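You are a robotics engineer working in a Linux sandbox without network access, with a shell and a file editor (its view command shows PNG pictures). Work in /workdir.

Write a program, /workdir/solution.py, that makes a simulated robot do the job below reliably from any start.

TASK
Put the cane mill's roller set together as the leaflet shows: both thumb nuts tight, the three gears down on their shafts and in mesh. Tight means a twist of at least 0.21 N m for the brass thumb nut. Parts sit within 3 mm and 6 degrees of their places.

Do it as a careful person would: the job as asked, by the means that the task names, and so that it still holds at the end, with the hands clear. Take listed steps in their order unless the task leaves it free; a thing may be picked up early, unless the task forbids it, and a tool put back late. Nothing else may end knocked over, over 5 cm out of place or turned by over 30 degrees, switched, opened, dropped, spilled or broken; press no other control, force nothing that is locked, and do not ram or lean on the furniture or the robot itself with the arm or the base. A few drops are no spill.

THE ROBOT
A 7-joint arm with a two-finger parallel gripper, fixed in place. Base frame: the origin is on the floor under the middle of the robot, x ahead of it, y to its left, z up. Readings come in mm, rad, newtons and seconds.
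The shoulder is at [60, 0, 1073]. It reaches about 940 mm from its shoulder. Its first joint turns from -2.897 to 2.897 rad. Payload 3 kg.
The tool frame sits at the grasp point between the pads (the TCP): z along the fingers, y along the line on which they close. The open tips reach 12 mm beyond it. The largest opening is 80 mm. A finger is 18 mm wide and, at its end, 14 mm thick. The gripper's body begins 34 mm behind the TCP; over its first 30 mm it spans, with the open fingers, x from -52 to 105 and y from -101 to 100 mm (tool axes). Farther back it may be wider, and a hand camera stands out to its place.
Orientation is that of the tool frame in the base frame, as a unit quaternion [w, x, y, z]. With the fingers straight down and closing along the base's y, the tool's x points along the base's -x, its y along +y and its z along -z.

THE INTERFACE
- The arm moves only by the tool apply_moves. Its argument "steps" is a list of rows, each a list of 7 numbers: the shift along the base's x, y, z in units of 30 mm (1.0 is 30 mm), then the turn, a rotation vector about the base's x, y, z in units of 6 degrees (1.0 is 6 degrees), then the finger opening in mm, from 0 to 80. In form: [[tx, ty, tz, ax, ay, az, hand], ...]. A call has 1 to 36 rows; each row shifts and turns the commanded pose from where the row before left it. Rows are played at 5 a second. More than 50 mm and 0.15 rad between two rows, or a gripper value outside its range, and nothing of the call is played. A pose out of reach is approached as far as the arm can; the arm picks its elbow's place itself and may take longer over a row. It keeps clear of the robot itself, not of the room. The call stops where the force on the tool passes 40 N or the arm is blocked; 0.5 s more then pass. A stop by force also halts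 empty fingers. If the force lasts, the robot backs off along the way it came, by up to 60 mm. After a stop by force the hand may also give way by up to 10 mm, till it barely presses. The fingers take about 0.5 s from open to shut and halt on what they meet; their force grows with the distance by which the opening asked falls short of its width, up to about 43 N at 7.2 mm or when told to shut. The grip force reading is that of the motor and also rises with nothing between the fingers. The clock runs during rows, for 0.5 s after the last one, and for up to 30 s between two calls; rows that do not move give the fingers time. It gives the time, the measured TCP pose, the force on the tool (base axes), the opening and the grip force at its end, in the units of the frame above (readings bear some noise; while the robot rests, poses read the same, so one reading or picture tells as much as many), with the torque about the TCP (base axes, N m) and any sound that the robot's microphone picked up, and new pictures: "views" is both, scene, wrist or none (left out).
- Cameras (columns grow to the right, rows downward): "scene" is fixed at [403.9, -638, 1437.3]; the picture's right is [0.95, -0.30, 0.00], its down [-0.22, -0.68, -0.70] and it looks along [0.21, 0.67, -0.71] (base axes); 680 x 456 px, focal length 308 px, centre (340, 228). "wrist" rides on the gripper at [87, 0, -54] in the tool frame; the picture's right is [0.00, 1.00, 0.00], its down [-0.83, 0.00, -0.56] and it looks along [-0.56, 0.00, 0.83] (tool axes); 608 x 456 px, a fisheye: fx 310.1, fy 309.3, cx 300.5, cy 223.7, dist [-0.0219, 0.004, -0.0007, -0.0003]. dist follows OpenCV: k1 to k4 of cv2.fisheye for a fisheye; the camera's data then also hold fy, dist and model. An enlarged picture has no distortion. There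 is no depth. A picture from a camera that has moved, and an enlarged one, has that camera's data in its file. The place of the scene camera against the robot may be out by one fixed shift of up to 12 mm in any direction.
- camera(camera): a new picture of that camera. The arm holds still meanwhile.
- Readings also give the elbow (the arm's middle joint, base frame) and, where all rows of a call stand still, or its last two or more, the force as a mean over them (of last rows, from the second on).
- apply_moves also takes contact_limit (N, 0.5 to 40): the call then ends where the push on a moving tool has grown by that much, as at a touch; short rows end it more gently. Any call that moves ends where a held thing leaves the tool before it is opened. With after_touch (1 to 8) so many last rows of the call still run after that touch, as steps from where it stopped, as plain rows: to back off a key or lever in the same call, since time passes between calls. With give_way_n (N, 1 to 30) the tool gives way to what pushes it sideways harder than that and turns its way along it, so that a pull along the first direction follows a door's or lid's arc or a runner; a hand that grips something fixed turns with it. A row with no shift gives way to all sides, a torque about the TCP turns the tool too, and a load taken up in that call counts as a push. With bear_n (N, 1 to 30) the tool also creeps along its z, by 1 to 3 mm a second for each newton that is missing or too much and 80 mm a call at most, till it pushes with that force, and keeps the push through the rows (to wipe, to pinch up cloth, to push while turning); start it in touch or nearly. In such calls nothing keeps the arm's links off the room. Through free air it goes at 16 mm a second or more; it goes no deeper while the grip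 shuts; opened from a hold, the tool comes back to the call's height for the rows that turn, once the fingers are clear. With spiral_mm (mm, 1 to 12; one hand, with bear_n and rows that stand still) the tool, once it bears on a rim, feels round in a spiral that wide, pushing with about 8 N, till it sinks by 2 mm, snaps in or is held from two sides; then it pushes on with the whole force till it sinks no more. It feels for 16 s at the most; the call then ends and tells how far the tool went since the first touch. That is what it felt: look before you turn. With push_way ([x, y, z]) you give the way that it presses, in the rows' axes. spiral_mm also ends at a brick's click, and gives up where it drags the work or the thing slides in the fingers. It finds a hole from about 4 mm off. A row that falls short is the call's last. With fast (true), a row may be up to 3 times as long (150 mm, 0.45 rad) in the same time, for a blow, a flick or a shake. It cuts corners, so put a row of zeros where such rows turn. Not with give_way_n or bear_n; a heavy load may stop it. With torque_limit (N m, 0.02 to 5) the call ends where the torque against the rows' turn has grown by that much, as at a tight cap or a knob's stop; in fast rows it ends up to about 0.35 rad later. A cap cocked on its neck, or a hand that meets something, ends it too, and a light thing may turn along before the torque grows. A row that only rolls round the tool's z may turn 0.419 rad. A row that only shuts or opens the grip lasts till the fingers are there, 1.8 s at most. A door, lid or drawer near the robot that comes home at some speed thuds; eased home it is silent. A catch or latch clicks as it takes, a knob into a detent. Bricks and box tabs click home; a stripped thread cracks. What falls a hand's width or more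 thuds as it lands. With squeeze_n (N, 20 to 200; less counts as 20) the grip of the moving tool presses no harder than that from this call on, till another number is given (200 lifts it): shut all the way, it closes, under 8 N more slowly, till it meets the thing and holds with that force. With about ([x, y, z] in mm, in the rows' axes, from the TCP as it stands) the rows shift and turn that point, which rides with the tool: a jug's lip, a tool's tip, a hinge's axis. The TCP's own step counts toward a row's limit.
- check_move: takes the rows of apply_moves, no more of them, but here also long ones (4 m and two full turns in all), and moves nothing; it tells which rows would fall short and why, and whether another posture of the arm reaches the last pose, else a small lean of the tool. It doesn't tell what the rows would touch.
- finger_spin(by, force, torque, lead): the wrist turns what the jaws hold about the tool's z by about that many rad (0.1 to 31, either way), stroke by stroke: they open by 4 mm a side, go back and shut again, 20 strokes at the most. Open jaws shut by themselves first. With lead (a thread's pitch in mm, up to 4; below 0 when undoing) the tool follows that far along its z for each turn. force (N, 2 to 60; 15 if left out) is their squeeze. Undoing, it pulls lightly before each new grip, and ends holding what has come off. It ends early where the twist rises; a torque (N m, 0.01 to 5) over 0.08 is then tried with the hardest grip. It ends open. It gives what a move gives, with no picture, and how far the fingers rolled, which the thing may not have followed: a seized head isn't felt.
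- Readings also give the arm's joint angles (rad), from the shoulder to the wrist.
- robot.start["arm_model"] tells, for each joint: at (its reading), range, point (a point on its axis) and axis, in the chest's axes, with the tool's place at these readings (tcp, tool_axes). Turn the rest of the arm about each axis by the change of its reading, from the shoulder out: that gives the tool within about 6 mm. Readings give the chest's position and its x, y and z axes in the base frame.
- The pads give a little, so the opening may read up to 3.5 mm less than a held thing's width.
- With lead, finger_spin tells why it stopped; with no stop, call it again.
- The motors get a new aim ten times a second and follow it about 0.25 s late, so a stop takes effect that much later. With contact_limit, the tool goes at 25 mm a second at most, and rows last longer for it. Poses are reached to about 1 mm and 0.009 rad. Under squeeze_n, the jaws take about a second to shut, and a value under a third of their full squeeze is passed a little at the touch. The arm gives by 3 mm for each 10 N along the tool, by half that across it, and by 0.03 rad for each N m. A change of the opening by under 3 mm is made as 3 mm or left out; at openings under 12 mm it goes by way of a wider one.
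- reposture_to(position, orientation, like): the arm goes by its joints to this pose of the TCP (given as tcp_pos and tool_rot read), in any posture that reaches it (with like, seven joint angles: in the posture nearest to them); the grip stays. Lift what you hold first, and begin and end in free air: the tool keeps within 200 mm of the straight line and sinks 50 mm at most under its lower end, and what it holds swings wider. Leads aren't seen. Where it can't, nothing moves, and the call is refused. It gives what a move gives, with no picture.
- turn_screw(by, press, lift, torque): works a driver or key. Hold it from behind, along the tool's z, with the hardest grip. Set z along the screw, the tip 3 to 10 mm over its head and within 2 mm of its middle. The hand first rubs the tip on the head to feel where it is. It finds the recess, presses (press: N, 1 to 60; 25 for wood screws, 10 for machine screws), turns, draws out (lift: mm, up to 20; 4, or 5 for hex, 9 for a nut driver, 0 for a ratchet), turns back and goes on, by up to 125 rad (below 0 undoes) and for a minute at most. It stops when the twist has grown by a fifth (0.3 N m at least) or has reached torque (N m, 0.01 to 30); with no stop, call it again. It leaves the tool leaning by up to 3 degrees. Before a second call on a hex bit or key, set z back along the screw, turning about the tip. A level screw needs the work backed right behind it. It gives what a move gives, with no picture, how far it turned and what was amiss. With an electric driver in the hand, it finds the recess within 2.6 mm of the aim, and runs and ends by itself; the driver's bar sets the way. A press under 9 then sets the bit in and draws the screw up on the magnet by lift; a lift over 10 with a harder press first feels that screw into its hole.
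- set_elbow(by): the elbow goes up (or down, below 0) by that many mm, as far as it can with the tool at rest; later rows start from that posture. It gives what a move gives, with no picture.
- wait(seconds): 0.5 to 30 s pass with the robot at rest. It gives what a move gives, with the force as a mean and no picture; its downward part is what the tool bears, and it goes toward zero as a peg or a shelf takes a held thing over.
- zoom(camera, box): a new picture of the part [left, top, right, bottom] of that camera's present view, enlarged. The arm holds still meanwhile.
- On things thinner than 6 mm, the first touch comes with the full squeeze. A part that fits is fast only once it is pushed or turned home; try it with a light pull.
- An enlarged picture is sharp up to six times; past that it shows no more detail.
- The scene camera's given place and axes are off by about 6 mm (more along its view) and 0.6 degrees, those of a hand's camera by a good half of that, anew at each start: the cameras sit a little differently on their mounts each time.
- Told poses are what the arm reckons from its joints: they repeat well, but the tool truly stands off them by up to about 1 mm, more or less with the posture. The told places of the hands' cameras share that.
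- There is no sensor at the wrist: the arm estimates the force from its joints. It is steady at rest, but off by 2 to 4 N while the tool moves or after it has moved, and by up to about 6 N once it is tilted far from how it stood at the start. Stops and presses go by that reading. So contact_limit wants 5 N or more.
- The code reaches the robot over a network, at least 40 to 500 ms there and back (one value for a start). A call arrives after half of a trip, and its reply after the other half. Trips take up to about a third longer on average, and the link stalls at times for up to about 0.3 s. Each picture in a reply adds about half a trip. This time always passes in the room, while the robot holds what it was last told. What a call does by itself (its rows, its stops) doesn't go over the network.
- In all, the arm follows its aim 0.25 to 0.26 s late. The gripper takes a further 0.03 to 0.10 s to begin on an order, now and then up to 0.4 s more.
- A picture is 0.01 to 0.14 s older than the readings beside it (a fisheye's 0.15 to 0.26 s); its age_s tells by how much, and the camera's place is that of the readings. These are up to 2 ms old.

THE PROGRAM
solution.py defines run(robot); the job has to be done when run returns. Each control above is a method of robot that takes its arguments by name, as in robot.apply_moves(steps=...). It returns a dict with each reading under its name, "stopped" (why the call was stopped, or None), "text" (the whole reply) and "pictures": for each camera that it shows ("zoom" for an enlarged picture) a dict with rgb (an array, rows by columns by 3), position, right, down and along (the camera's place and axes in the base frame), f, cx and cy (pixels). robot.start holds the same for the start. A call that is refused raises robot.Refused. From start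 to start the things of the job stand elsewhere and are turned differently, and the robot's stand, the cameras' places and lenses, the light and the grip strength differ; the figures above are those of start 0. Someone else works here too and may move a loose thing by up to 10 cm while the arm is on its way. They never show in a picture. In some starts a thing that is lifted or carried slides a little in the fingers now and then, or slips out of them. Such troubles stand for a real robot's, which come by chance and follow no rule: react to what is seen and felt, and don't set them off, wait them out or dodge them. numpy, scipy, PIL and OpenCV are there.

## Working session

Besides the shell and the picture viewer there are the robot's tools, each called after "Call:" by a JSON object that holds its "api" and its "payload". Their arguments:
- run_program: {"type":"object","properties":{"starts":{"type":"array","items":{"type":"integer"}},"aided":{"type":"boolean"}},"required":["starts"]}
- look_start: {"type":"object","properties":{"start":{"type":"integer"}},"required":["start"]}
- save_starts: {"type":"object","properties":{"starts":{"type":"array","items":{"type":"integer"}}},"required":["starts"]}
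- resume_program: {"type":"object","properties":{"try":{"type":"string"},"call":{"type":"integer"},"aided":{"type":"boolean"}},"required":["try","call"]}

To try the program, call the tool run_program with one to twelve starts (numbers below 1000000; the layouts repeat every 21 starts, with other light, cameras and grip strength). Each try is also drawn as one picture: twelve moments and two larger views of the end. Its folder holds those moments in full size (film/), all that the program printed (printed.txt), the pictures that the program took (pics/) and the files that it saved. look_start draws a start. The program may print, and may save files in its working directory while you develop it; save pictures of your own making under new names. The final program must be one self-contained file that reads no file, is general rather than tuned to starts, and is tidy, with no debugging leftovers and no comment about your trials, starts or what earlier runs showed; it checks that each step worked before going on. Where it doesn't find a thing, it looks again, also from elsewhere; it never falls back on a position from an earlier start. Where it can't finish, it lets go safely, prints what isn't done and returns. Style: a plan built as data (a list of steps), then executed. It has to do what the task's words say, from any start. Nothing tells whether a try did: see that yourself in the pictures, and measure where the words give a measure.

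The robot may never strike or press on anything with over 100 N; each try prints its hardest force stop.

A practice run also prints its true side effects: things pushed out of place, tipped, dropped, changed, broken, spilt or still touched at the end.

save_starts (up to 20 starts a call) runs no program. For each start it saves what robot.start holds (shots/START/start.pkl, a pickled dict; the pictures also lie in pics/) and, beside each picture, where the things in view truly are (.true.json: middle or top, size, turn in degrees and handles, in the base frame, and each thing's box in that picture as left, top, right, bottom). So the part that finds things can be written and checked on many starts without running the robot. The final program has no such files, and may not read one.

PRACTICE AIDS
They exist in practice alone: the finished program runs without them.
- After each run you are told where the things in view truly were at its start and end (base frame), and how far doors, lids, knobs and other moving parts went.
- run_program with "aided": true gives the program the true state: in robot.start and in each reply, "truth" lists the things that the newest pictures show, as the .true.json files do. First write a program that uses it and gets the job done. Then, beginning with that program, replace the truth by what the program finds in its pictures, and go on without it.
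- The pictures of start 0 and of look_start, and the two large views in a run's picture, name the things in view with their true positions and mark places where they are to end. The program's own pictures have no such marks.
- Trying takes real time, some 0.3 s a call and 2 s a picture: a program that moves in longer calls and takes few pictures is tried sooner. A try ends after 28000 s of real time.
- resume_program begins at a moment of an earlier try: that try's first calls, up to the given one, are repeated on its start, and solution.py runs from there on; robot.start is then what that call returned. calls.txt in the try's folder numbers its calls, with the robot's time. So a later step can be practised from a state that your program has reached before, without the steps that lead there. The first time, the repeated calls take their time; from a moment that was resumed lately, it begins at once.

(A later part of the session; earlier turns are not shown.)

```bash
cd /workdir && cat src/80_fitter.py
```

```text
# ---------------------------------------------------------------- fitting the parts

SEATED = 3.5
NUT_DROP, NUT_TWIST = 1.25 * STROKE / (2 * np.pi), 0.23
TAPS = [1.2 * level(angle * DEG) for angle in (0, 180, 90, 270, 45, 225)]
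STRADDLE = 20.0
ATTEMPTS = 8


class Fitter:
    """Carries out the steps of the plan."""

    def __init__(self, robot):
        self.arm = Arm(robot)
        self.scene = Scene(self.arm)
        self.hand = Hand(self.scene)

    def carry_out(self, step):
        """After a trouble the step is begun again, after every second one with a fresh grip."""
        self.scene.unwind()
        for attempt in range(ATTEMPTS):
            try:
                if attempt:
                    self.hand.recover()
                if attempt % 2 == 0 and self.scene.held:
                    self.hand.set_down()
                return step.action(self, step)
            except Trouble as trouble:
                print(f'{step.name}: {trouble}')
        raise Trouble(f'{step.name} did not work out')

    def leave(self):
        """Sets down what is still in the fingers and takes the hand clear."""
        scene, arm = self.scene, self.arm
        if arm.hand == 0:
            self.hand.recover()
        if scene.held:
            self.hand.set_down()
        if scene.frame is not None:
            scene.travel(arm.station(arm.bearing(scene.frame[:3, 3]), 450, scene.level + 330), opening=80)

    # Finding the places

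    def fitted_on(self, step, shapes):
        """The index of the fitted part of those kinds that is nearest to the step's seat."""
        fitted = self.scene.fitted
        return min((k for k in range(len(fitted)) if fitted[k][0] in shapes), key=lambda k: apart(fitted[k][1], step.seat))

    def remeasure(self, index, middle, half):
        """Measures a fitted part again from a view of the spot at that height on it; gives its pose."""
        scene = self.scene
        shape, where = scene.fitted[index]
        view = self.arm.look(carry(scene.frame @ where, middle * UP), half)
        blockers = scene.assembly()[:index + 1] + scene.assembly()[index + 2:] + scene.in_hand(view.tool)
        match = locate(shape, scene.frame @ levelled(where), [view], 6, np.pi, blockers=blockers)
        if match.share > 0.55 and match.count > 20:
            scene.fitted[index] = shape, inverse(scene.frame) @ match.pose
        return scene.frame @ scene.fitted[index][1]

    def goals(self, step):
        """The poses in which a part would do on its seat."""
        seat = self.scene.frame @ step.seat
        if step.shape in GEARS:
            square = self.scene.frame @ self.scene.fitted[self.fitted_on(step, ROLLERS)][1]
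            seat = flat(*square[:2, 3], seat[2, 3], heading(square[:3, 0]))
        if step.shape is BUSH:
            seat = shifted(seat, BUSH_BODY * UP)
        if step.shape is NUT:
            return [(0, pose(seat[:3, 3], (self.hand.wound(seat[:3, 3], WOUND_UP) @ self.scene.held.pose)[:3, :3]))]
        return [(0, seat @ turned) for turned in all_round(1 if step.shape is PLATE else 4 if step.shape in GEARS else 36)]

    def goal_for(self, step):
        """The goal and the opening to let go with; None if the part has to be taken in another grip."""
        hold = self.scene.held.pose
        askew = step.shape is NUT and (lean_of(hold) > 3 * DEG or np.linalg.norm(hold[:2, 3]) > 1.5)
        if self.hand.grip.lasting and not askew:
            return choose_goal(self.scene, self.goals(step), self.hand.grip.width)
        return None

    def fetch(self, step):
        """Takes a part and brings it within sight of its seat; gives its goal and the opening to let go with."""
        scene, hand = self.scene, self.hand
        for _ in range(4):
            if not scene.held:
                hand.take(step.shape, scene.frame @ step.seat)
            choice = self.goal_for(step)
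            if choice:
                mark = carry(scene.frame, (*step.seat[:2, 3], ROLLER_FOOT + ROLLER_LENGTH))
                scene.follow_frame(hand.tool_for(choice[0]), mark if step.shape in (BUSH, *GEARS) else None)
                if step.shape in (BUSH, *GEARS):
                    self.remeasure(self.fitted_on(step, ROLLERS), ROLLER_LENGTH - 7, 18)
                if step.shape is SMALL_GEAR:
                    self.remeasure(self.fitted_on(step, [LARGE_GEAR]), GEAR_THICK, 42)
                hand.measure()
                choice = self.goal_for(step)
            if choice:
                return choice
            hand.set_down()
        raise Trouble(f'no grip on the {step.shape.name} reaches its seat')

    # Feeling the way in

    def bring(self, goal, height):
        self.scene.travel(self.hand.tool_for(goal, height))
        self.line_up(goal, height)

    def line_up(self, goal, height):
        """Makes up for how the part has slid in the fingers on its way to a height over its goal."""
        for _ in range(2):
            if self.hand.measure() < 0.4:
                break
            self.arm.reach(self.hand.tool_for(goal, height))

    def feel_in(self, goal, depth, spiral):
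        """Lowers the part to a height over its goal.  Where it catches, it taps round, then feels in a spiral."""
        arm, hand = self.arm, self.hand
        height = hand.lower(goal, depth - SEATED)
        for count, aside in enumerate(TAPS):
            if height < depth + SEATED:
                return
            hand.lower(shifted(goal, aside), height + 2)
            if count % 3 == 0 and hand.measure() > 0.8:
                arm.go(hand.tool_for(shifted(goal, aside), hand.height_over(goal)), contact_limit=10)
            height = hand.lower(shifted(goal, aside), depth - SEATED, limit=6.5 + count)
        if height > depth + SEATED:
            hand.lower(goal, height + 1)
            arm.play([arm.aim] * 2, bear_n=spiral, spiral_mm=2.5, push_way=[0, 0, -1])
            height = hand.lower(goal, depth - SEATED)
        if height > depth + SEATED:
            raise Trouble(f'the {self.scene.held.shape.name} caught {height:.0f} mm over its seat')

    def confirm(self, step, goal, part):
        """Looks at a part that was let go on its seat, and counts it as fitted if it is down there."""
        scene, shape = self.scene, step.shape
        view = self.arm.look(carry(goal, shape.middle), shape.size + 12)
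        blockers, play = scene.things(but=part), 3 * DEG if shape in (*ROLLERS, PLATE) else 0.001
        starts = [goal @ pose(axes=turn(way)) for way in square_grid(play, 1.5 * DEG)]
        guess, _ = best_of(shape, [view], starts, np.outer(np.arange(-2, 36), UP), 1.5, blockers)
        match = fit(shape, guess, [view], (0.2, 0.2, 3, play, play, 0.1), 2.5, blockers)
        if merit(shape, match, [view], blockers) < 0.42 or apart(match.pose, goal) > 4:
            raise Trouble(f'the {shape.name} does not show on its seat')
        part.pose = match.pose
        if (match.pose - goal)[2, 3] > SEATED:
            raise Trouble(f'the {shape.name} is not down on its seat')
        scene.loose.remove(part)
        yaw = heading((goal if shape is PLATE else match.pose)[:3, 0])
        scene.fitted.append((shape, inverse(scene.frame) @ flat(*goal[:3, 3], yaw)))

    def finish(self, step, goal, opening):
        if self.hand.lower(goal, -9, limit=8) < -6.5:
            raise Trouble(f'the {step.shape.name} found nothing to rest on')
        self.confirm(step, goal, self.hand.let_go(opening))

    # The actions

    def take_stock(self, step):
        scene = self.scene
        views = scene.find_frame()
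        scene.find_corner(views)
        scene.find_leaflet(views)
        scene.calibrate()
        scene.find_corner(views)
        views += scene.survey(*SURVEYS[0][1])
        scene.find_leaflet(views)
        scene.take_stock(views, scene.frame[:3, 3], 680)
        scene.find_trays(views)

    def stand_roller(self, step):
        goal, opening = self.fetch(step)
        self.bring(goal, ROLLER_LENGTH + 15)
        if self.hand.lower(goal, 17, limit=9, stride=5) > 21:
            raise Trouble('the roller met something on its way down')
        self.line_up(goal, 17)
        self.feel_in(goal, 0, spiral=10)
        self.finish(step, goal, opening)

    def lay_plate(self, step):
        goal, opening = self.fetch(step)
        self.bring(goal, 40)
        self.feel_in(goal, 0, spiral=8)
        self.finish(step, goal, opening)

    def thread_bush(self, step):
        """Slides a bush down its shaft as far as it goes lightly, and lets it go there."""
        goal, opening = self.fetch(step)
        shaft = self.scene.frame @ self.scene.fitted[self.fitted_on(step, ROLLERS)][1]
        over_shaft = pose((*shaft[:2, 3], goal[2, 3]), goal[:3, :3])
        self.bring(over_shaft, 33)
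        self.feel_in(over_shaft, 16, spiral=6)
        if self.hand.lower(over_shaft, 4) < 7:
            self.hand.lower(goal, -2)
        return self.hand.let_go(opening, BUSH_HEIGHT + 4)

    def press_bush(self, step):
        """Presses a bush home with the fingertips on its flange, one to each side of the shaft."""
        scene, arm = self.scene, self.arm
        waiting = [part for part in scene.loose if part.shape is BUSH and apart(part.pose, scene.frame @ step.seat) < 5]
        part = waiting[0] if waiting else self.thread_bush(step)
        seat = scene.frame @ step.seat
        tips = carry(pose(axes=arm.aim[:3, :3]), (-np.clip(100 * arm.aim[2, 0], -PAD_HALF, PAD_HALF), 0, FINGERTIP))
        home = pose(seat[:3, 3] + BUSH_HEIGHT * UP - tips, arm.aim[:3, :3])
        arm.reach(shifted(home, max(part.pose[2, 3] - seat[2, 3] + 4, 10) * UP), opening=STRADDLE, stride=10)
        for push in (28, 31, 34):
            arm.go(shifted(home, -13 * UP), stride=1.5, contact_limit=push)
            if (arm.tool - home)[2, 3] < 1.5:
                break
            arm.go(shifted(arm.aim, 3 * UP))
        arm.reach(shifted(home, HOVER * UP), stride=15)
        self.confirm(step, seat, part)

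    def mesh_gear(self, step):
        scene, hand = self.scene, self.hand
        goal, opening = self.fetch(step)
        self.bring(goal, 25)
        if step.shape is SMALL_GEAR:
            hand.lower(goal, 20)
            self.feel_in(goal, 13, spiral=8)
            driver = scene.fitted[self.fitted_on(step, [LARGE_GEAR])][1]
            yaw = heading(scene.frame[:3, 0]) - heading(driver[:3, 0]) * LARGE_GEAR.teeth / SMALL_GEAR.teeth
            if hand.height_over(goal) > 10.5:
                goal = goal @ spun(wrap(yaw - heading(goal[:3, 0]), 2 * np.pi / SMALL_GEAR.teeth))
                self.arm.go(hand.tool_for(goal, 13.5))
        self.feel_in(goal, 0, spiral=10)
        self.finish(step, goal, opening)

    def start_nut(self, step):
        """Sets a nut on its stud and gives it a first turn; gives the place of its foot once the thread has taken it."""
        scene, arm, hand = self.scene, self.arm, self.hand
        goal, _ = self.fetch(step)
        self.bring(goal, 12)
        height = hand.lower(goal, -2, stride=1.2)
        if not 2 < height < 9:
            raise Trouble('the nut did not meet its stud')
        arm.go(shifted(arm.aim, -UP))
        arm.roll(STROKE, NUT_DROP)
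        if not hand.held_fast():
            raise Trouble('the thread did not take the nut')
        arm.set_opening(NUT_OPENING)
        scene.held = None
        scene.fitted.append((NUT, step.seat))
        return goal[:3, 3] + (height - NUT_DROP) * UP

    def run_down(self, step, foot):
        """Turns a nut that stands between the open fingers till it has twice borne the twist; tells whether it has."""
        hand, borne = self.hand, 0
        seat = (self.scene.frame @ step.seat)[2, 3]
        for height in np.arange(max(foot[2] - seat, 0), -7 * NUT_DROP, -NUT_DROP):
            self.arm.wind(hand.wound(np.r_[foot[:2], seat + max(height, 0)], WOUND_UP))
            borne += height <= 0 and hand.resists(NUT_TWIST)
            hand.stroke(np.clip(height, 0, NUT_DROP))
            if borne == 2:
                return True
        return False

    def nut_on(self, step):
        """Looks at a nut on its stud from two sides; gives the place of its foot."""
        scene, views = self.scene, []
        seat = scene.frame @ step.seat
        for twist in (-85 * DEG, 95 * DEG):
            scene.travel(backed(self.hand.wound(seat[:3, 3], twist), HOVER), NUT_OPENING)
            views.append(self.arm.look(carry(seat, NUT.middle), 40))
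        blockers = scene.assembly()[:-1]
        match = locate(NUT, seat, views, 14, freedom=ANY_LEVEL, blockers=blockers, heights=(0, 2, 4, 6))
        if merit(NUT, match, views, blockers) < 0.42:
            scene.follow_frame(self.arm.aim)
            raise Trouble('the nut does not show on its stud')
        return match.pose[:3, 3]

    def screw_nut(self, step):
        """Runs a nut down till it bears the twist and is seen to sit on the plate."""
        scene, arm = self.scene, self.arm
        firm = scene.fitted[-1][1] is not step.seat and self.run_down(step, self.start_nut(step))
        for _ in range(3):
            foot = self.nut_on(step)
            if firm and foot[2] < (scene.frame @ step.seat)[2, 3] + 2.5:
                return
            tool = self.hand.wound(foot, 95 * DEG)
            arm.reach(backed(tool, CLOSE_UP))
            arm.go(tool, stride=8, contact_limit=10)
            firm = self.run_down(step, foot)
        if not firm:
            scene.fitted.pop()
            scene.loose.append(Part(NUT, pose(foot)))
        raise Trouble('the nut does not come tight')


# ---------------------------------------------------------------- the plan

Step = namedtuple('Step', 'name action shape seat', defaults=(None, None))
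GEAR_FOOT = ROLLER_FOOT + ROUND_TOP

PLAN = [
    Step('find the frame and the parts', Fitter.take_stock),
    Step('large roller', Fitter.stand_roller, LARGE_ROLLER, flat(*SHAFTS[0], ROLLER_FOOT)),
    Step('first small roller', Fitter.stand_roller, SMALL_ROLLER, flat(*SHAFTS[1], ROLLER_FOOT)),
    Step('second small roller', Fitter.stand_roller, SMALL_ROLLER, flat(*SHAFTS[2], ROLLER_FOOT)),
    Step('bearing plate', Fitter.lay_plate, PLATE, flat(0, 0, POST_TOP)),
    Step('first thumb nut', Fitter.screw_nut, NUT, flat(*POSTS[0], POST_TOP + PLATE_THICK)),
    Step('second thumb nut', Fitter.screw_nut, NUT, flat(*POSTS[1], POST_TOP + PLATE_THICK)),
    Step('bush of the large roller', Fitter.press_bush, BUSH, flat(*SHAFTS[0], POST_TOP)),
    Step('bush of the first small roller', Fitter.press_bush, BUSH, flat(*SHAFTS[1], POST_TOP)),
    Step('bush of the second small roller', Fitter.press_bush, BUSH, flat(*SHAFTS[2], POST_TOP)),
    Step('large gear', Fitter.mesh_gear, LARGE_GEAR, flat(*SHAFTS[0], GEAR_FOOT)),
    Step('first small gear', Fitter.mesh_gear, SMALL_GEAR, flat(*SHAFTS[1], GEAR_FOOT)),
    Step('second small gear', Fitter.mesh_gear, SMALL_GEAR, flat(*SHAFTS[2], GEAR_FOOT)),
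]


def run(robot):
    fitter, left = Fitter(robot), list(PLAN)
    try:
        while left:
            fitter.carry_out(left[0])
            left.pop(0)
    except (Trouble, robot.Refused) as trouble:
        print(f'Stopped: {trouble}')
    try:
        fitter.leave()
    except (Trouble, robot.Refused) as trouble:
        print(f'The hand could not be taken clear: {trouble}')
    print('Not done: ' + ', '.join(step.name for step in left) if left else 'The roller set is assembled.')
```

```bash
cd /workdir && cat src/75_hand.py
```

```text
# ---------------------------------------------------------------- taking, holding and letting go

SLID, SWUNG = (0.04, 0.3, 2, 0.004, 0.001, 0.03), (3, 0.3, 2, 0.01, 0.1, 0.05)
HOVER, CLOSE_UP = 55.0, 24.0
SOFT_GRIP, NUT_GRIP, FULL_GRIP = 20, 22, 200
WOUND_UP, STROKE, NUT_OPENING = 180 * DEG, 265 * DEG, 40.0


def backed(tool, by):
    return tool @ pose((0, 0, -by))


def followed(tool, shape, before, after):
    """The tool's pose moved along with a part; the turn of a round part about its own axis is left out."""
    if shape is not PLATE:
        after = pose(after[:3, 3], swing(before[:3, 2], after[:3, 2]) @ before[:3, :3])
    return after @ inverse(before) @ tool


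def centred(shape, hold):
    """A part's pose in the tool's axes once the pads have squared it up between them."""
    line = hold @ pose((0, TAB_Y, 0)) if shape is PLATE else hold
    point = line[:3, 3] + line[:3, 2] * ((PAD_MIDDLE * UP - line[:3, 3]) @ line[:3, 2])
    if shape is PLATE:
        squared = swing(hold[:3, 1], EY * np.sign(hold[1, 1]))
    else:
        squared = swing(hold[:3, 2], unit(hold[:3, 2] * (1, 0, 1)))
    return pose(point * (1, 0, 1), squared) @ pose(-point) @ hold


class Hand:
    """Takes parts, keeps track of how they sit in the fingers, and lets them go."""

    def __init__(self, scene):
        self.scene, self.arm = scene, scene.arm
        self.grip, self.shunned = None, []

    def sight(self, part, views, within):
        """Measures a loose part again with one more view, and tells it from its look-alikes."""
        scene, expected = self.scene, part.shape
        views.append(self.arm.look(part.middle, expected.size + within + 6))
        blockers, found = scene.things(but=part), []
        for shape in next(kind for kind, _ in SEARCHES if expected in kind):
            rest = rests_of(shape)[part.lying and shape in ROLLERS]
            match = locate(shape, part.pose, views, within, 0.15 if shape is PLATE else np.pi, rest.freedom, blockers,
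                           rock=rest.rock / 2)
            found.append((merit(shape, match, views[-1:], blockers) + 0.04 * (shape is expected), shape, match.pose))
        worth, shape, where = max(found, key=lambda sighting: sighting[0])
        if worth < 0.53:
            scene.loose.remove(part)
            scene.phantoms.append((expected, part.pose))
            scene.search(expected, part.middle)
            raise Trouble(f'the {expected.name} was not where it had been')
        part.shape, part.pose = shape, where
        if shape is not expected:
            raise Trouble(f'what was taken for a {expected.name} is a {shape.name}')
        sunk = scene.support(part.middle) - where[2, 3]
        if abs(sunk) < 2 and tilt(where) < 1 * DEG:
            part.pose = fit(shape, shifted(levelled(where), sunk * UP), views, RESTING, 1.5, blockers).pose

    def approach(self, shape, seat):
        """Brings the open fingers just short of a part of that kind; gives the part and the pose to take it in."""
        scene, arm = self.scene, self.arm
        if not any(part.shape is shape for part in scene.loose):
            scene.search(shape)
        parts = [part for part in scene.loose if part.shape is shape]
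        if not parts:
            raise Trouble(f'no {shape.name} was found')
        parts = [part for part in parts if scene.on_frame(part)] or parts
        for _ in range(3):
            part, self.grip, opening = choose_grip(scene, parts, seat, self.shunned)
            parts, planned, views = [part], part.pose, []
            scene.travel(backed(planned @ self.grip.tool, HOVER), opening)
            self.sight(part, views, 14)
            tool = followed(planned @ self.grip.tool, shape, planned, part.pose)
            if awkwardness(arm, tool) + crowding(scene, tool, opening) < np.inf:
                break
        arm.reach(backed(tool, CLOSE_UP))
        self.sight(part, views, 4)
        return part, followed(planned @ self.grip.tool, shape, planned, part.pose)

    def take(self, shape, seat):
        scene, arm = self.scene, self.arm
        part, tool = self.approach(shape, seat)
        opening = arm.hand
        arm.go(tool, stride=8, contact_limit=10)
        if arm.miss(tool)[0] < 3.5:
            arm.set_opening(0, squeeze_n=FULL_GRIP)
        if not self.gripping():
            self.shunned.append(tool)
            arm.set_opening(opening)
            arm.reach(backed(tool, HOVER))
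            raise Trouble(f'the fingers did not get round the {shape.name}')
        scene.loose.remove(part)
        scene.held = Part(shape, centred(shape, inverse(arm.tool) @ part.pose))
        if part.lying and self.grip.lasting:
            return self.raise_roller()
        purchase = self.purchase()
        arm.reach(shifted(arm.aim, 30 * UP), stride=10)
        self.measure()
        if self.purchase() < 0.5 * purchase:
            self.lower(part.pose, -3)
            self.let_go(opening)
            raise Trouble(f'the {shape.name} nearly slid out of the fingers')

    def purchase(self):
        """How far the part reaches in between the fingers."""
        held = self.scene.held
        return FINGERTIP - carry(held.pose, held.shape.cloud)[:, 2].min()

    def gripping(self):
        return self.arm.hand == 0 and abs(self.arm.opening - self.grip.width + 1) < 4.2

    def measure(self, sway=10 * DEG):
        """Finds how the part sits in the fingers now; gives how far its foot has moved there."""
        arm, held = self.arm, self.scene.held
        view = arm.look(carry(arm.tool, held.middle if sway < 1 else (0, 0, 30)), held.shape.size + 10 + 20 * sway)
        if not self.gripping():
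            raise Trouble(f'the {held.shape.name} left the fingers')
        start, pads, closing = view.tool @ held.pose, view.tool @ pose(PAD_MIDDLE * UP), view.tool[:3, 1]
        across = unit(np.cross(closing, UP))
        axes = np.array([across, closing, np.cross(across, closing)]).T
        slid, _ = best_of(held.shape, [view], [start], np.outer(np.arange(-32, 15), axes[:, 2]), 1.5)
        swings = [pads @ spun(angle, EY) @ inverse(pads) @ start for angle in span(sway, 2.5 * DEG)]
        swung, _ = best_of(held.shape, [view], swings, square_grid(9, 1.5) @ axes[:, [0, 2, 1]].T, 1.5)
        matches = [fit(held.shape, guess, [view], freedom, 2, axes=axes) for guess, freedom in ((slid, SLID), (swung, SWUNG))]
        worths = [merit(held.shape, match, [view], ()) for match in matches]
        if max(worths) < 0.5 and sway < 1:
            return self.measure(100 * DEG)
        if max(worths) < 0.38:
            raise Trouble(f'the {held.shape.name} could not be made out in the fingers')
        has_swung = np.linalg.norm(matches[1].pose[:3, 2] - start[:3, 2]) > 2.5 * DEG
        best = matches[int(worths[1] > worths[0] + (0.07 if has_swung else 0.15))]
        before, held.pose = held.pose, inverse(view.tool) @ best.pose
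        return float(np.linalg.norm((held.pose - before)[:3, 3]))

    def raise_roller(self):
        """Lets a roller that was lying swing down in a soft grip till it hangs in line with the fingers."""
        scene, arm = self.scene, self.arm
        arm.set_opening(0, squeeze_n=SOFT_GRIP)
        arm.reach(arm.drawn_in(shifted(arm.aim, 120 * UP)), stride=8)
        self.measure(100 * DEG)
        place = (*arm.aim[:2, 3], scene.level + TRAVEL_HEIGHT + 105)
        yaw = arm.bearing(place) + np.clip(arm.attitude(arm.aim)[2], -70 * DEG, 110 * DEG)
        start, pitch = arm.drawn_in(upright_tool(place, yaw), 620), 0.0
        scene.travel(start)
        for _ in range(5):
            arm.wait(1.0)
            self.measure(40 * DEG)
            foot = -scene.held.pose[:3, 2]
            slant = np.arctan2(foot[0], foot[2])
            if abs(slant) < 7 * DEG or abs(pitch) == MOST_LEAN:
                break
            pitch = np.clip(pitch + slant, -MOST_LEAN, MOST_LEAN)
            arm.reach(start @ spun(pitch, EY))
        arm.set_opening(0, squeeze_n=FULL_GRIP)
        arm.reach(start)
        self.measure()

    def tool_for(self, goal, height=0.0):
        return shifted(goal @ inverse(self.scene.held.pose), height * UP)

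    def lower(self, goal, height, limit=6.5, stride=2.0):
        """Lowers the part to a height over its goal or till it bears; gives the height that it has reached."""
        arm, hold = self.arm, self.scene.held.pose
        target = pose(goal[:3, 3] + height * UP - arm.tool[:3, :3] @ hold[:3, 3], arm.aim[:3, :3])
        arm.go(target, stride=stride, contact_limit=limit)
        return self.height_over(goal)

    def height_over(self, goal):
        if not self.gripping():
            raise Trouble(f'the {self.scene.held.shape.name} left the fingers')
        return (self.arm.tool @ self.scene.held.pose - goal)[2, 3]

    def wound(self, foot, twist):
        """The pose for gripping a nut with its foot at that place, with the wrist wound up so far."""
        return upright_tool(foot + (HANDLES[NUT][1] + FINGERTIP) * UP, self.arm.bearing(foot) + twist)

    def held_fast(self):
        """Whether the part in the fingers withstands a light pull."""
        arm = self.arm
        start, end = arm.tool, shifted(arm.aim, 8 * UP)
        for _ in range(2):
            arm.go(end, stride=1.5, contact_limit=6.5)
        return (arm.tool - start)[2, 3] < 3.5

    def pinch_nut(self, squeeze):
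        self.arm.set_opening(0, squeeze_n=squeeze)
        if not self.gripping():
            raise Trouble('the nut is not between the fingers')

    def stroke(self, drop):
        """Turns the nut through the wrist's range and opens.  The soft grip slips on it once it is well tight."""
        self.pinch_nut(NUT_GRIP)
        stopped = self.arm.roll(STROKE, drop)
        self.arm.set_opening(NUT_OPENING)
        if stopped:
            raise Trouble(f'the wrist was stopped: {stopped}')

    def resists(self, twist):
        """Whether the nut bears that twist.  The wrist first takes up its own slack."""
        arm = self.arm
        arm.roll(5 * DEG)
        self.pinch_nut(FULL_GRIP)
        stopped = arm.play([arm.aim @ spun(k * 3 * DEG) for k in range(1, 6)], torque_limit=twist)
        return 'torque' in (stopped or '')

    def let_go(self, opening, back=HOVER):
        """Opens the fingers and backs off; gives the part, which is now a loose one."""
        scene, arm = self.scene, self.arm
        part = Part(scene.held.shape, arm.tool @ scene.held.pose)
        arm.set_opening(opening)
        scene.held = None
        scene.loose.append(part)
        arm.reach(backed(arm.aim, back), stride=15)
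        return part

    def set_down(self):
        """Puts the part on a clear spot, where it can be taken in a better grip."""
        scene, shape = self.scene, self.scene.held.shape
        choice = choose_goal(scene, bench_goals(scene, not self.grip.lasting), self.grip.width)
        if choice is None:
            raise Trouble(f'there is no place to set the {shape.name} down')
        goal, opening = choice
        scene.travel(self.tool_for(goal, 30))
        self.measure()
        self.arm.reach(self.tool_for(goal, 10))
        self.lower(goal, -9)
        self.let_go(opening)

    def recover(self):
        """After any trouble: gets clear of the work, and looks for a part that has left the fingers."""
        scene, arm = self.scene, self.arm
        arm.wait(1.0)
        arm.aim, place = arm.tool, arm.tool[:3, 3]
        lost = scene.held if not self.gripping() else None
        if lost:
            scene.held = None
        if arm.hand == 0 and not scene.held:
            arm.set_opening(self.grip.width + 8)
        arm.go(arm.drawn_in(shifted(arm.aim, 45 * UP)), stride=10, contact_limit=20)
        scene.unwind()
        if lost:
            scene.search(lost.shape, place)
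```

```bash
cd /workdir && cat src/10_head.py src/50_arm.py src/70_grips.py
```

```text
"""Assembles the cane mill's roller set in the order of its leaflet.

Every part is found by matching its edges in the hand camera's pictures, taken,
measured again in the fingers, and felt into its place.  Units: mm, rad, N.
"""
import functools
import itertools
from collections import namedtuple

import cv2
import numpy as np
from scipy.optimize import least_squares
from scipy.spatial.transform import Rotation

DEG = np.pi / 180
EX, EY, UP = np.eye(3)


class Trouble(Exception):
    """A step did not work out."""


# ---------------------------------------------------------------- poses

def turn(vector):
    return cv2.Rodrigues(np.asarray(vector, float))[0]


def turn_of(axes):
    return Rotation.from_matrix(axes).as_rotvec()


def pose(place=(0, 0, 0), axes=np.eye(3)):
    result = np.eye(4)
    result[:3, :3], result[:3, 3] = axes, place
    return result


def spun(angle, axis=UP):
    return pose(axes=turn(np.multiply(axis, angle)))


def flat(x, y, z, yaw=0.0):
    return pose((x, y, z), turn((0, 0, yaw)))


def levelled(where):
    return flat(*where[:3, 3], heading(where[:3, 0]))


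def shifted(start, by):
    return pose(start[:3, 3] + by, start[:3, :3])


def inverse(forward):
    return pose(-forward[:3, :3].T @ forward[:3, 3], forward[:3, :3].T)


def carry(where, points):
    return np.asarray(points, float) @ where[:3, :3].T + where[:3, 3]


def unit(vector):
    return vector / np.maximum(np.linalg.norm(vector, axis=-1, keepdims=True), 1e-9)


def heading(vector):
    return float(np.arctan2(vector[1], vector[0]))


def level(angle):
    return np.array([np.cos(angle), np.sin(angle), 0.0])


def wrap(angle, period=2 * np.pi):
    return (angle + period / 2) % period - period / 2


def tilt(where):
    return float(np.arccos(np.clip(where[2, 2], -1, 1)))


def apart(one, other):
    """Level distance between two poses."""
    return float(np.linalg.norm(one[:2, 3] - other[:2, 3]))


def swing(source, target):
    """The shortest rotation that takes one direction to another."""
    normal = np.cross(source, target)
    return turn(unit(normal) * np.arctan2(np.linalg.norm(normal), source @ target))


def span(half, step):
    count = int(round(half / step))
    return np.arange(-count, count + 1) * step


def square_grid(half, step):
    return np.array([(x, y, 0.0) for x in span(half, step) for y in span(half, step)])


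# ---------------------------------------------------------------- the arm

DOWN = np.diag([-1.0, 1.0, -1.0])
TWIST_RANGE = (-108 * DEG, 198 * DEG)
PLAIN_POSTURE = (0.0, 0.0, 2.1, 0.0, 1.0, 0.0)
ARM_LENGTH, FULL_LENGTH, WRIST_BEHIND, WRIST_ASIDE = 714.0, 719.5, 207.0, 88.0


def upright_tool(place, yaw):
    return pose(place, turn(yaw * UP) @ DOWN)


def viewpoint(point, distance, yaw, pitch=0.0):
    """The tool's pose that has a point in the middle of the camera's free view."""
    tool = upright_tool((0, 0, 0), yaw) @ spun(pitch, EY)
    return shifted(tool, point - carry(tool @ HAND_CAMERA, distance * unit(np.array([0, -0.12, 1]))))


class Arm:
    """Moves the tool by poses and takes pictures with the hand camera."""

    def __init__(self, robot):
        self.robot = robot
        self.shoulder = np.add(robot.start['chest position'], robot.start['arm_model']['point'][1])
        self.lens = robot.start['pictures']['wrist']
        self.mount = np.zeros(6)
        self.read(robot.start)
        self.aim, self.hand = self.tool, min(self.opening, 80.0)

    def read(self, reply):
        w, *xyz = reply['tool_rot']
        self.tool = pose(reply['tcp_pos'], Rotation.from_quat([*xyz, w]).as_matrix())
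        self.opening, self.force = reply['opening'], np.array(reply['contact_force'])
        self.reply, self.moved = reply, True
        return reply

    def bearing(self, place):
        return heading(place - self.shoulder)

    def distance(self, place):
        return float(np.linalg.norm((place - self.shoulder)[:2]))

    def attitude(self, tool):
        """The tool's yaw, counted as the wrist has to wind up for it, and its lean in its own axes."""
        lean = swing(-UP, tool[:3, 2])
        bearing = self.bearing(tool[:3, 3] - 150 * tool[:3, 2])
        middle = bearing + np.mean(TWIST_RANGE)
        yaw = middle + wrap(heading(-lean.T @ tool[:3, 0]) - middle)
        return yaw, turn(-yaw * UP) @ turn_of(lean), yaw - bearing

    def stretch(self, tool):
        """How far from the shoulder the wrist has to be for a pose."""
        along = tool[:3, 2]
        back = tool[:3, 3] - WRIST_BEHIND * along - self.shoulder
        return float(np.linalg.norm(back - WRIST_ASIDE * unit(back - (back @ along) * along)))

    def drawn_in(self, tool, distance=np.inf):
        """The pose moved toward the robot till it is in easy reach and within the distance."""
        while self.stretch(tool) > ARM_LENGTH - 6 or self.distance(tool[:3, 3]) > distance:
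            tool = shifted(tool, -3 * level(self.bearing(tool[:3, 3])))
        return tool

    def station(self, bearing, distance, height):
        return upright_tool((*(self.shoulder + distance * level(bearing))[:2], height), bearing)

    def between(self, start, end, stride=45.0, turning=0.135):
        """Poses on the way from start (left out) to end, along an arc round the robot."""
        first, last = (np.r_[self.bearing(tool[:3, 3]), self.distance(tool[:3, 3]), tool[2, 3], np.hstack(
            self.attitude(tool)[:2])] for tool in (start, end))
        change = last - first
        length = np.linalg.norm(change[:3] * (max(first[1], last[1]), 1, 1))
        count = int(max(1, np.ceil(length / stride), np.ceil(np.linalg.norm(change[3:]) / turning)))
        return [pose((*(self.shoulder + distance * level(bearing))[:2], height), turn(yaw * UP) @ turn(lean) @ DOWN)
                for bearing, distance, height, yaw, *lean in np.linspace(first, last, count + 1)[1:]]

    def rows(self, poses):
        return [[*map(float, (b[:3, 3] - a[:3, 3]) / 30), *map(float, turn_of(b[:3, :3] @ a[:3, :3].T) / (6 * DEG)),
                 float(self.hand)] for a, b in zip([self.aim, *poses], poses)]

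    def play(self, poses, **options):
        """Runs through the poses; gives the reason if it was stopped."""
        for first in range(0, len(poses), 36):
            batch = poses[first:first + 36]
            stopped = self.read(self.robot.apply_moves(steps=self.rows(batch), **options))['stopped']
            self.aim = batch[-1]
            if stopped or 'bear_n' in options or 'give_way_n' in options:
                self.aim = self.tool
            if stopped:
                return stopped
        return None

    def go(self, *targets, stride=45.0, opening=None, **options):
        if opening is not None:
            self.hand = float(np.clip(opening, 0, 80))
        poses = [self.aim]
        for target in targets:
            if not np.allclose(poses[-1], target, atol=1e-6):
                poses += self.between(poses[-1], target, stride)
        return self.play(poses[1:] or poses, **options)

    def miss(self, target):
        return (float(np.linalg.norm(target[:3, 3] - self.tool[:3, 3])),
                float(np.linalg.norm(turn_of(target[:3, :3] @ self.tool[:3, :3].T))))

    def reach(self, *targets, **options):
        """A move through free air that has to arrive."""
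        for _ in range(3):
            stopped = self.go(*targets, **options)
            if stopped:
                raise Trouble(f'the arm was stopped: {stopped}')
            shift, angle = self.miss(targets[-1])
            if shift < 1.2 and angle < 0.6 * DEG:
                self.aim = shifted(self.aim, 0.3 * (self.tool - self.aim)[:3, 3])
                return
            self.aim, targets = self.tool, targets[-1:]
        if shift > 3 or angle > 2 * DEG:
            raise Trouble('the arm fell short of a pose')

    def set_opening(self, opening, **options):
        self.hand = float(np.clip(opening, 0, 80))
        return self.play([self.aim], **options)

    def roll(self, angle, advance=0.0):
        """A quick turn about the tool's own axis; the tool advances that little way along it."""
        count = int(abs(angle) / 0.38) + 1
        return self.play([self.aim @ pose(share * advance * UP) @ spun(share * angle)
                          for share in np.arange(1, count + 1) / count])

    def wind(self, target):
        """Goes to a nearby pose that lies far round the tool's own axis."""
        self.roll(self.attitude(self.aim)[0] - self.attitude(target)[0])
        self.reach(target)

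    def reposture(self, tool):
        """Goes by the joints to an upright pose, with the elbow on top."""
        *xyz, w = Rotation.from_matrix(tool[:3, :3]).as_quat()
        try:
            self.read(self.robot.reposture_to(position=tool[:3, 3].tolist(), orientation=np.r_[w, xyz].tolist(),
                                              like=[self.bearing(tool[:3, 3]), *PLAIN_POSTURE]))
        except self.robot.Refused as refusal:
            print(f'The arm stays in its posture: {refusal}')
        self.aim = self.tool

    def wait(self, seconds):
        self.read(self.robot.wait(seconds=seconds))
        self.moved = False

    def look(self, point, half):
        """An enlarged picture of what lies within `half` mm of a point."""
        lens = self.lens
        local = carry(inverse(self.tool @ HAND_CAMERA), point)
        angle = np.arctan2(np.linalg.norm(local[:2]), local[2])
        size = np.clip(1.1 * half * lens['f'] / np.linalg.norm(local), 45, 200)
        middle = unit(local[:2]) * angle * (1 + lens['dist'][0] * angle ** 2) * lens['f'] + (lens['cx'], lens['cy'])
        middle = np.clip(middle, size, np.array(lens['rgb'].shape[1::-1]) - size)
        return self.zoom([*(middle - size), *(middle + size)])

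    def zoom(self, box):
        """A picture is older than the readings beside it, so the arm first comes to rest."""
        if self.moved:
            self.wait(0.5)
        picture = self.robot.zoom(camera='wrist', box=[int(edge) for edge in box])['pictures']['zoom']
        camera = np.array([picture[k] for k in ('right', 'down', 'along')]).T
        axes = turn(turn_of(camera @ HAND_CAMERA[:3, :3].T))
        place = (self.tool[:3, 3] + picture['position'] - axes @ HAND_CAMERA[:3, 3]) / 2
        return View(picture, self.mount, pose(place, axes), self.opening)


# ---------------------------------------------------------------- choosing grips

PAD_MIDDLE, PAD_HALF, FINGERTIP = 3.0, 9.0, 12.0
MOST_LEAN, REGRIP_COST = 52 * DEG, 8.0
# The tool's pose in the part's axes, the part's width between the pads and across their whole face,
# and whether the part can be fitted in that grip.
Grip = namedtuple('Grip', 'tool width girth lasting')
# Where a part is taken: the width there, and how near to its foot the fingers may come.
HANDLES = {LARGE_ROLLER: (14, 85), SMALL_ROLLER: (14, 85), PLATE: (10, 8), NUT: (30, 4), BUSH: (32, 3),
           LARGE_GEAR: (24, 13.5), SMALL_GEAR: (24, 13.5)}


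def grip_at(place, yaw, *turns):
    return functools.reduce(np.matmul, turns, upright_tool(place, yaw)) @ pose((0, 0, -PAD_MIDDLE))


@functools.cache
def grips_of(shape, lying):
    width, floor = HANDLES[shape]
    at = (0, TAB_Y) if shape is PLATE else (0, 0)
    yaws = (0, np.pi) if shape is PLATE else np.arange(36) * 10 * DEG
    if not lying:
        return [Grip(grip_at((*at, floor + PAD_HALF * (np.cos(pitch) + abs(np.sin(pitch)))), yaw, spun(pitch, EY)),
                     width, width, True) for yaw in yaws for pitch in span(50 * DEG, 5 * DEG)]
    barrel = 2 * shape.radius
    places = [(floor + 11.5, 0, width)] + [(height, skew, barrel) for height in (50, 38, 26) for skew in span(0.35, 0.35)]
    return [Grip(grip_at((*at, height), yaw, spun(side * np.pi / 2, EY), spun(skew), spun(pitch, EY)), across,
                 across / np.cos(skew) + PAD_HALF * abs(np.tan(skew)), height > floor)
            for height, skew, across in places for yaw in yaws for side in (-1, 1) for pitch in span(50 * DEG, 7 * DEG)]


def lean_of(tool):
    return np.pi - tilt(tool)


def awkwardness(arm, tool):
    """What speaks against a pose of the tool, as far as the arm goes."""
    stretch = arm.stretch(tool)
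    if lean_of(tool) > MOST_LEAN or stretch > FULL_LENGTH:
        return np.inf
    twist = arm.attitude(tool)[2]
    if not TWIST_RANGE[0] <= twist <= TWIST_RANGE[1]:
        return np.inf
    return lean_of(tool) / (8 * DEG) + abs(twist - 20 * DEG) / (90 * DEG) + max(0, stretch - ARM_LENGTH + 6) ** 2 / 25


def crowding(scene, tool, opening):
    """What speaks against a pose of the hand, as far as its neighbours go."""
    gaps = scene.hand_gaps(tool, opening)
    return np.inf if gaps.min() < 0.7 else float((np.maximum(0, 6 - gaps) ** 2).sum() / 5)


def cheapest(scene, options):
    """Of (cost, tool, width, payload) options, the easiest as (cost, payload, opening); None if none will do."""
    best = (np.inf, None, None)
    costs = [cost + awkwardness(scene.arm, tool) for cost, tool, _, _ in options]
    for index in np.argsort(costs):
        if costs[index] >= best[0]:
            break
        _, tool, width, payload = options[index]
        for spare, risk in ((14, 0), (7, 1.5)):
            total = costs[index] + risk + crowding(scene, tool, width + spare)
            if total < best[0]:
                best = (total, payload, width + spare)
    return best if best[1] is not None else None


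def choose_grip(scene, parts, seat, shunned):
    """The easiest part to take as (part, grip, opening).  Grips near the shunned tool poses count as harder."""
    options = []
    for part in parts:
        for grip in grips_of(part.shape, part.lying):
            tool = part.pose @ grip.tool
            if tool[2, 2] < -np.cos(MOST_LEAN):
                cost = 3 * sum(apart(tool, other) < 25 and abs(tool[:3, 1] @ other[:3, 1]) > 0.85 for other in shunned)
                if not grip.lasting:
                    cost += REGRIP_COST + abs(grip.tool[2, 3] - 50) / 8 + (grip.girth - grip.width) / 2
                if part.shape is NUT and lean_of(grip.tool) > DEG:
                    cost += 2 * REGRIP_COST
                if part.shape is PLATE:
                    cost += min(awkwardness(scene.arm, seat @ grip.tool), REGRIP_COST)
                options.append((cost, tool, grip.girth, (part, grip)))
    best = cheapest(scene, options)
    if best is None:
        raise Trouble(f'there is no way to take the {parts[0].shape.name}')
    return (*best[1], best[2])


def choose_goal(scene, goals, width):
    """Of (cost, pose) goals for the part in hand, the easiest as (pose, opening); None if none will do."""
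    back = inverse(scene.held.pose)
    best = cheapest(scene, [(cost, shifted(goal @ back, 2 * UP), width, goal) for cost, goal in goals])
    return best and best[1:]


def clear_spots(scene, size):
    """The best spots within easy reach for a thing of that size, as (cost, place)."""
    arm, spots = scene.arm, scene.spots(scene.frame[:3, 3], 560, 20, ())
    if scene.corner is not None:
        spots = spots[(carry(inverse(scene.corner), spots)[:, :2] > 70).all(1)]
    spots = spots[np.abs(np.linalg.norm((spots - arm.shoulder)[:, :2], axis=1) - 560) < 140]
    costs = np.linalg.norm((spots - arm.tool[:3, 3])[:, :2], axis=1) / 100
    for height, wanted, weight in ((10, 45 + size, 0.25), (130, 110, 0.05)):
        gaps = [shape.gap(carry(inverse(where), spots + height * UP))  for shape, where in scene.things() + scene.trays]
        costs += weight * np.maximum(0, wanted - np.min(gaps, axis=0))
    return [(costs[index], np.r_[spots[index, :2], scene.support(spots[index])]) for index in np.argsort(costs)[:6]]


def bench_goals(scene, lying):
    """Ways to set the part in hand down, as (cost, pose) goals."""
    held, rests = scene.held, [(0, np.eye(4))]
    if lying:
        upward = heading(-held.pose[2, :3])
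        rests = [(abs(slope) / (3 * DEG), spun(np.pi / 2 + slope, EY) @ spun(np.pi - upward) @ pose(-held.shape.middle))
                 for slope in span(20 * DEG, 5 * DEG)]
    goals = []
    for (cost, place), (extra, rest) in itertools.product(clear_spots(scene, held.shape.size), rests):
        for turned in all_round(12, rest):
            goal = shifted(turned, place - carry(rest, held.shape.cloud)[:, 2].min() * UP)
            if scene.gaps(carry(shifted(goal, 7 * UP), held.shape.cloud)).min() > 5:
                goals += [(cost + extra + lift, shifted(goal, lift * UP)) for lift in (0, 6)]
    return goals
```

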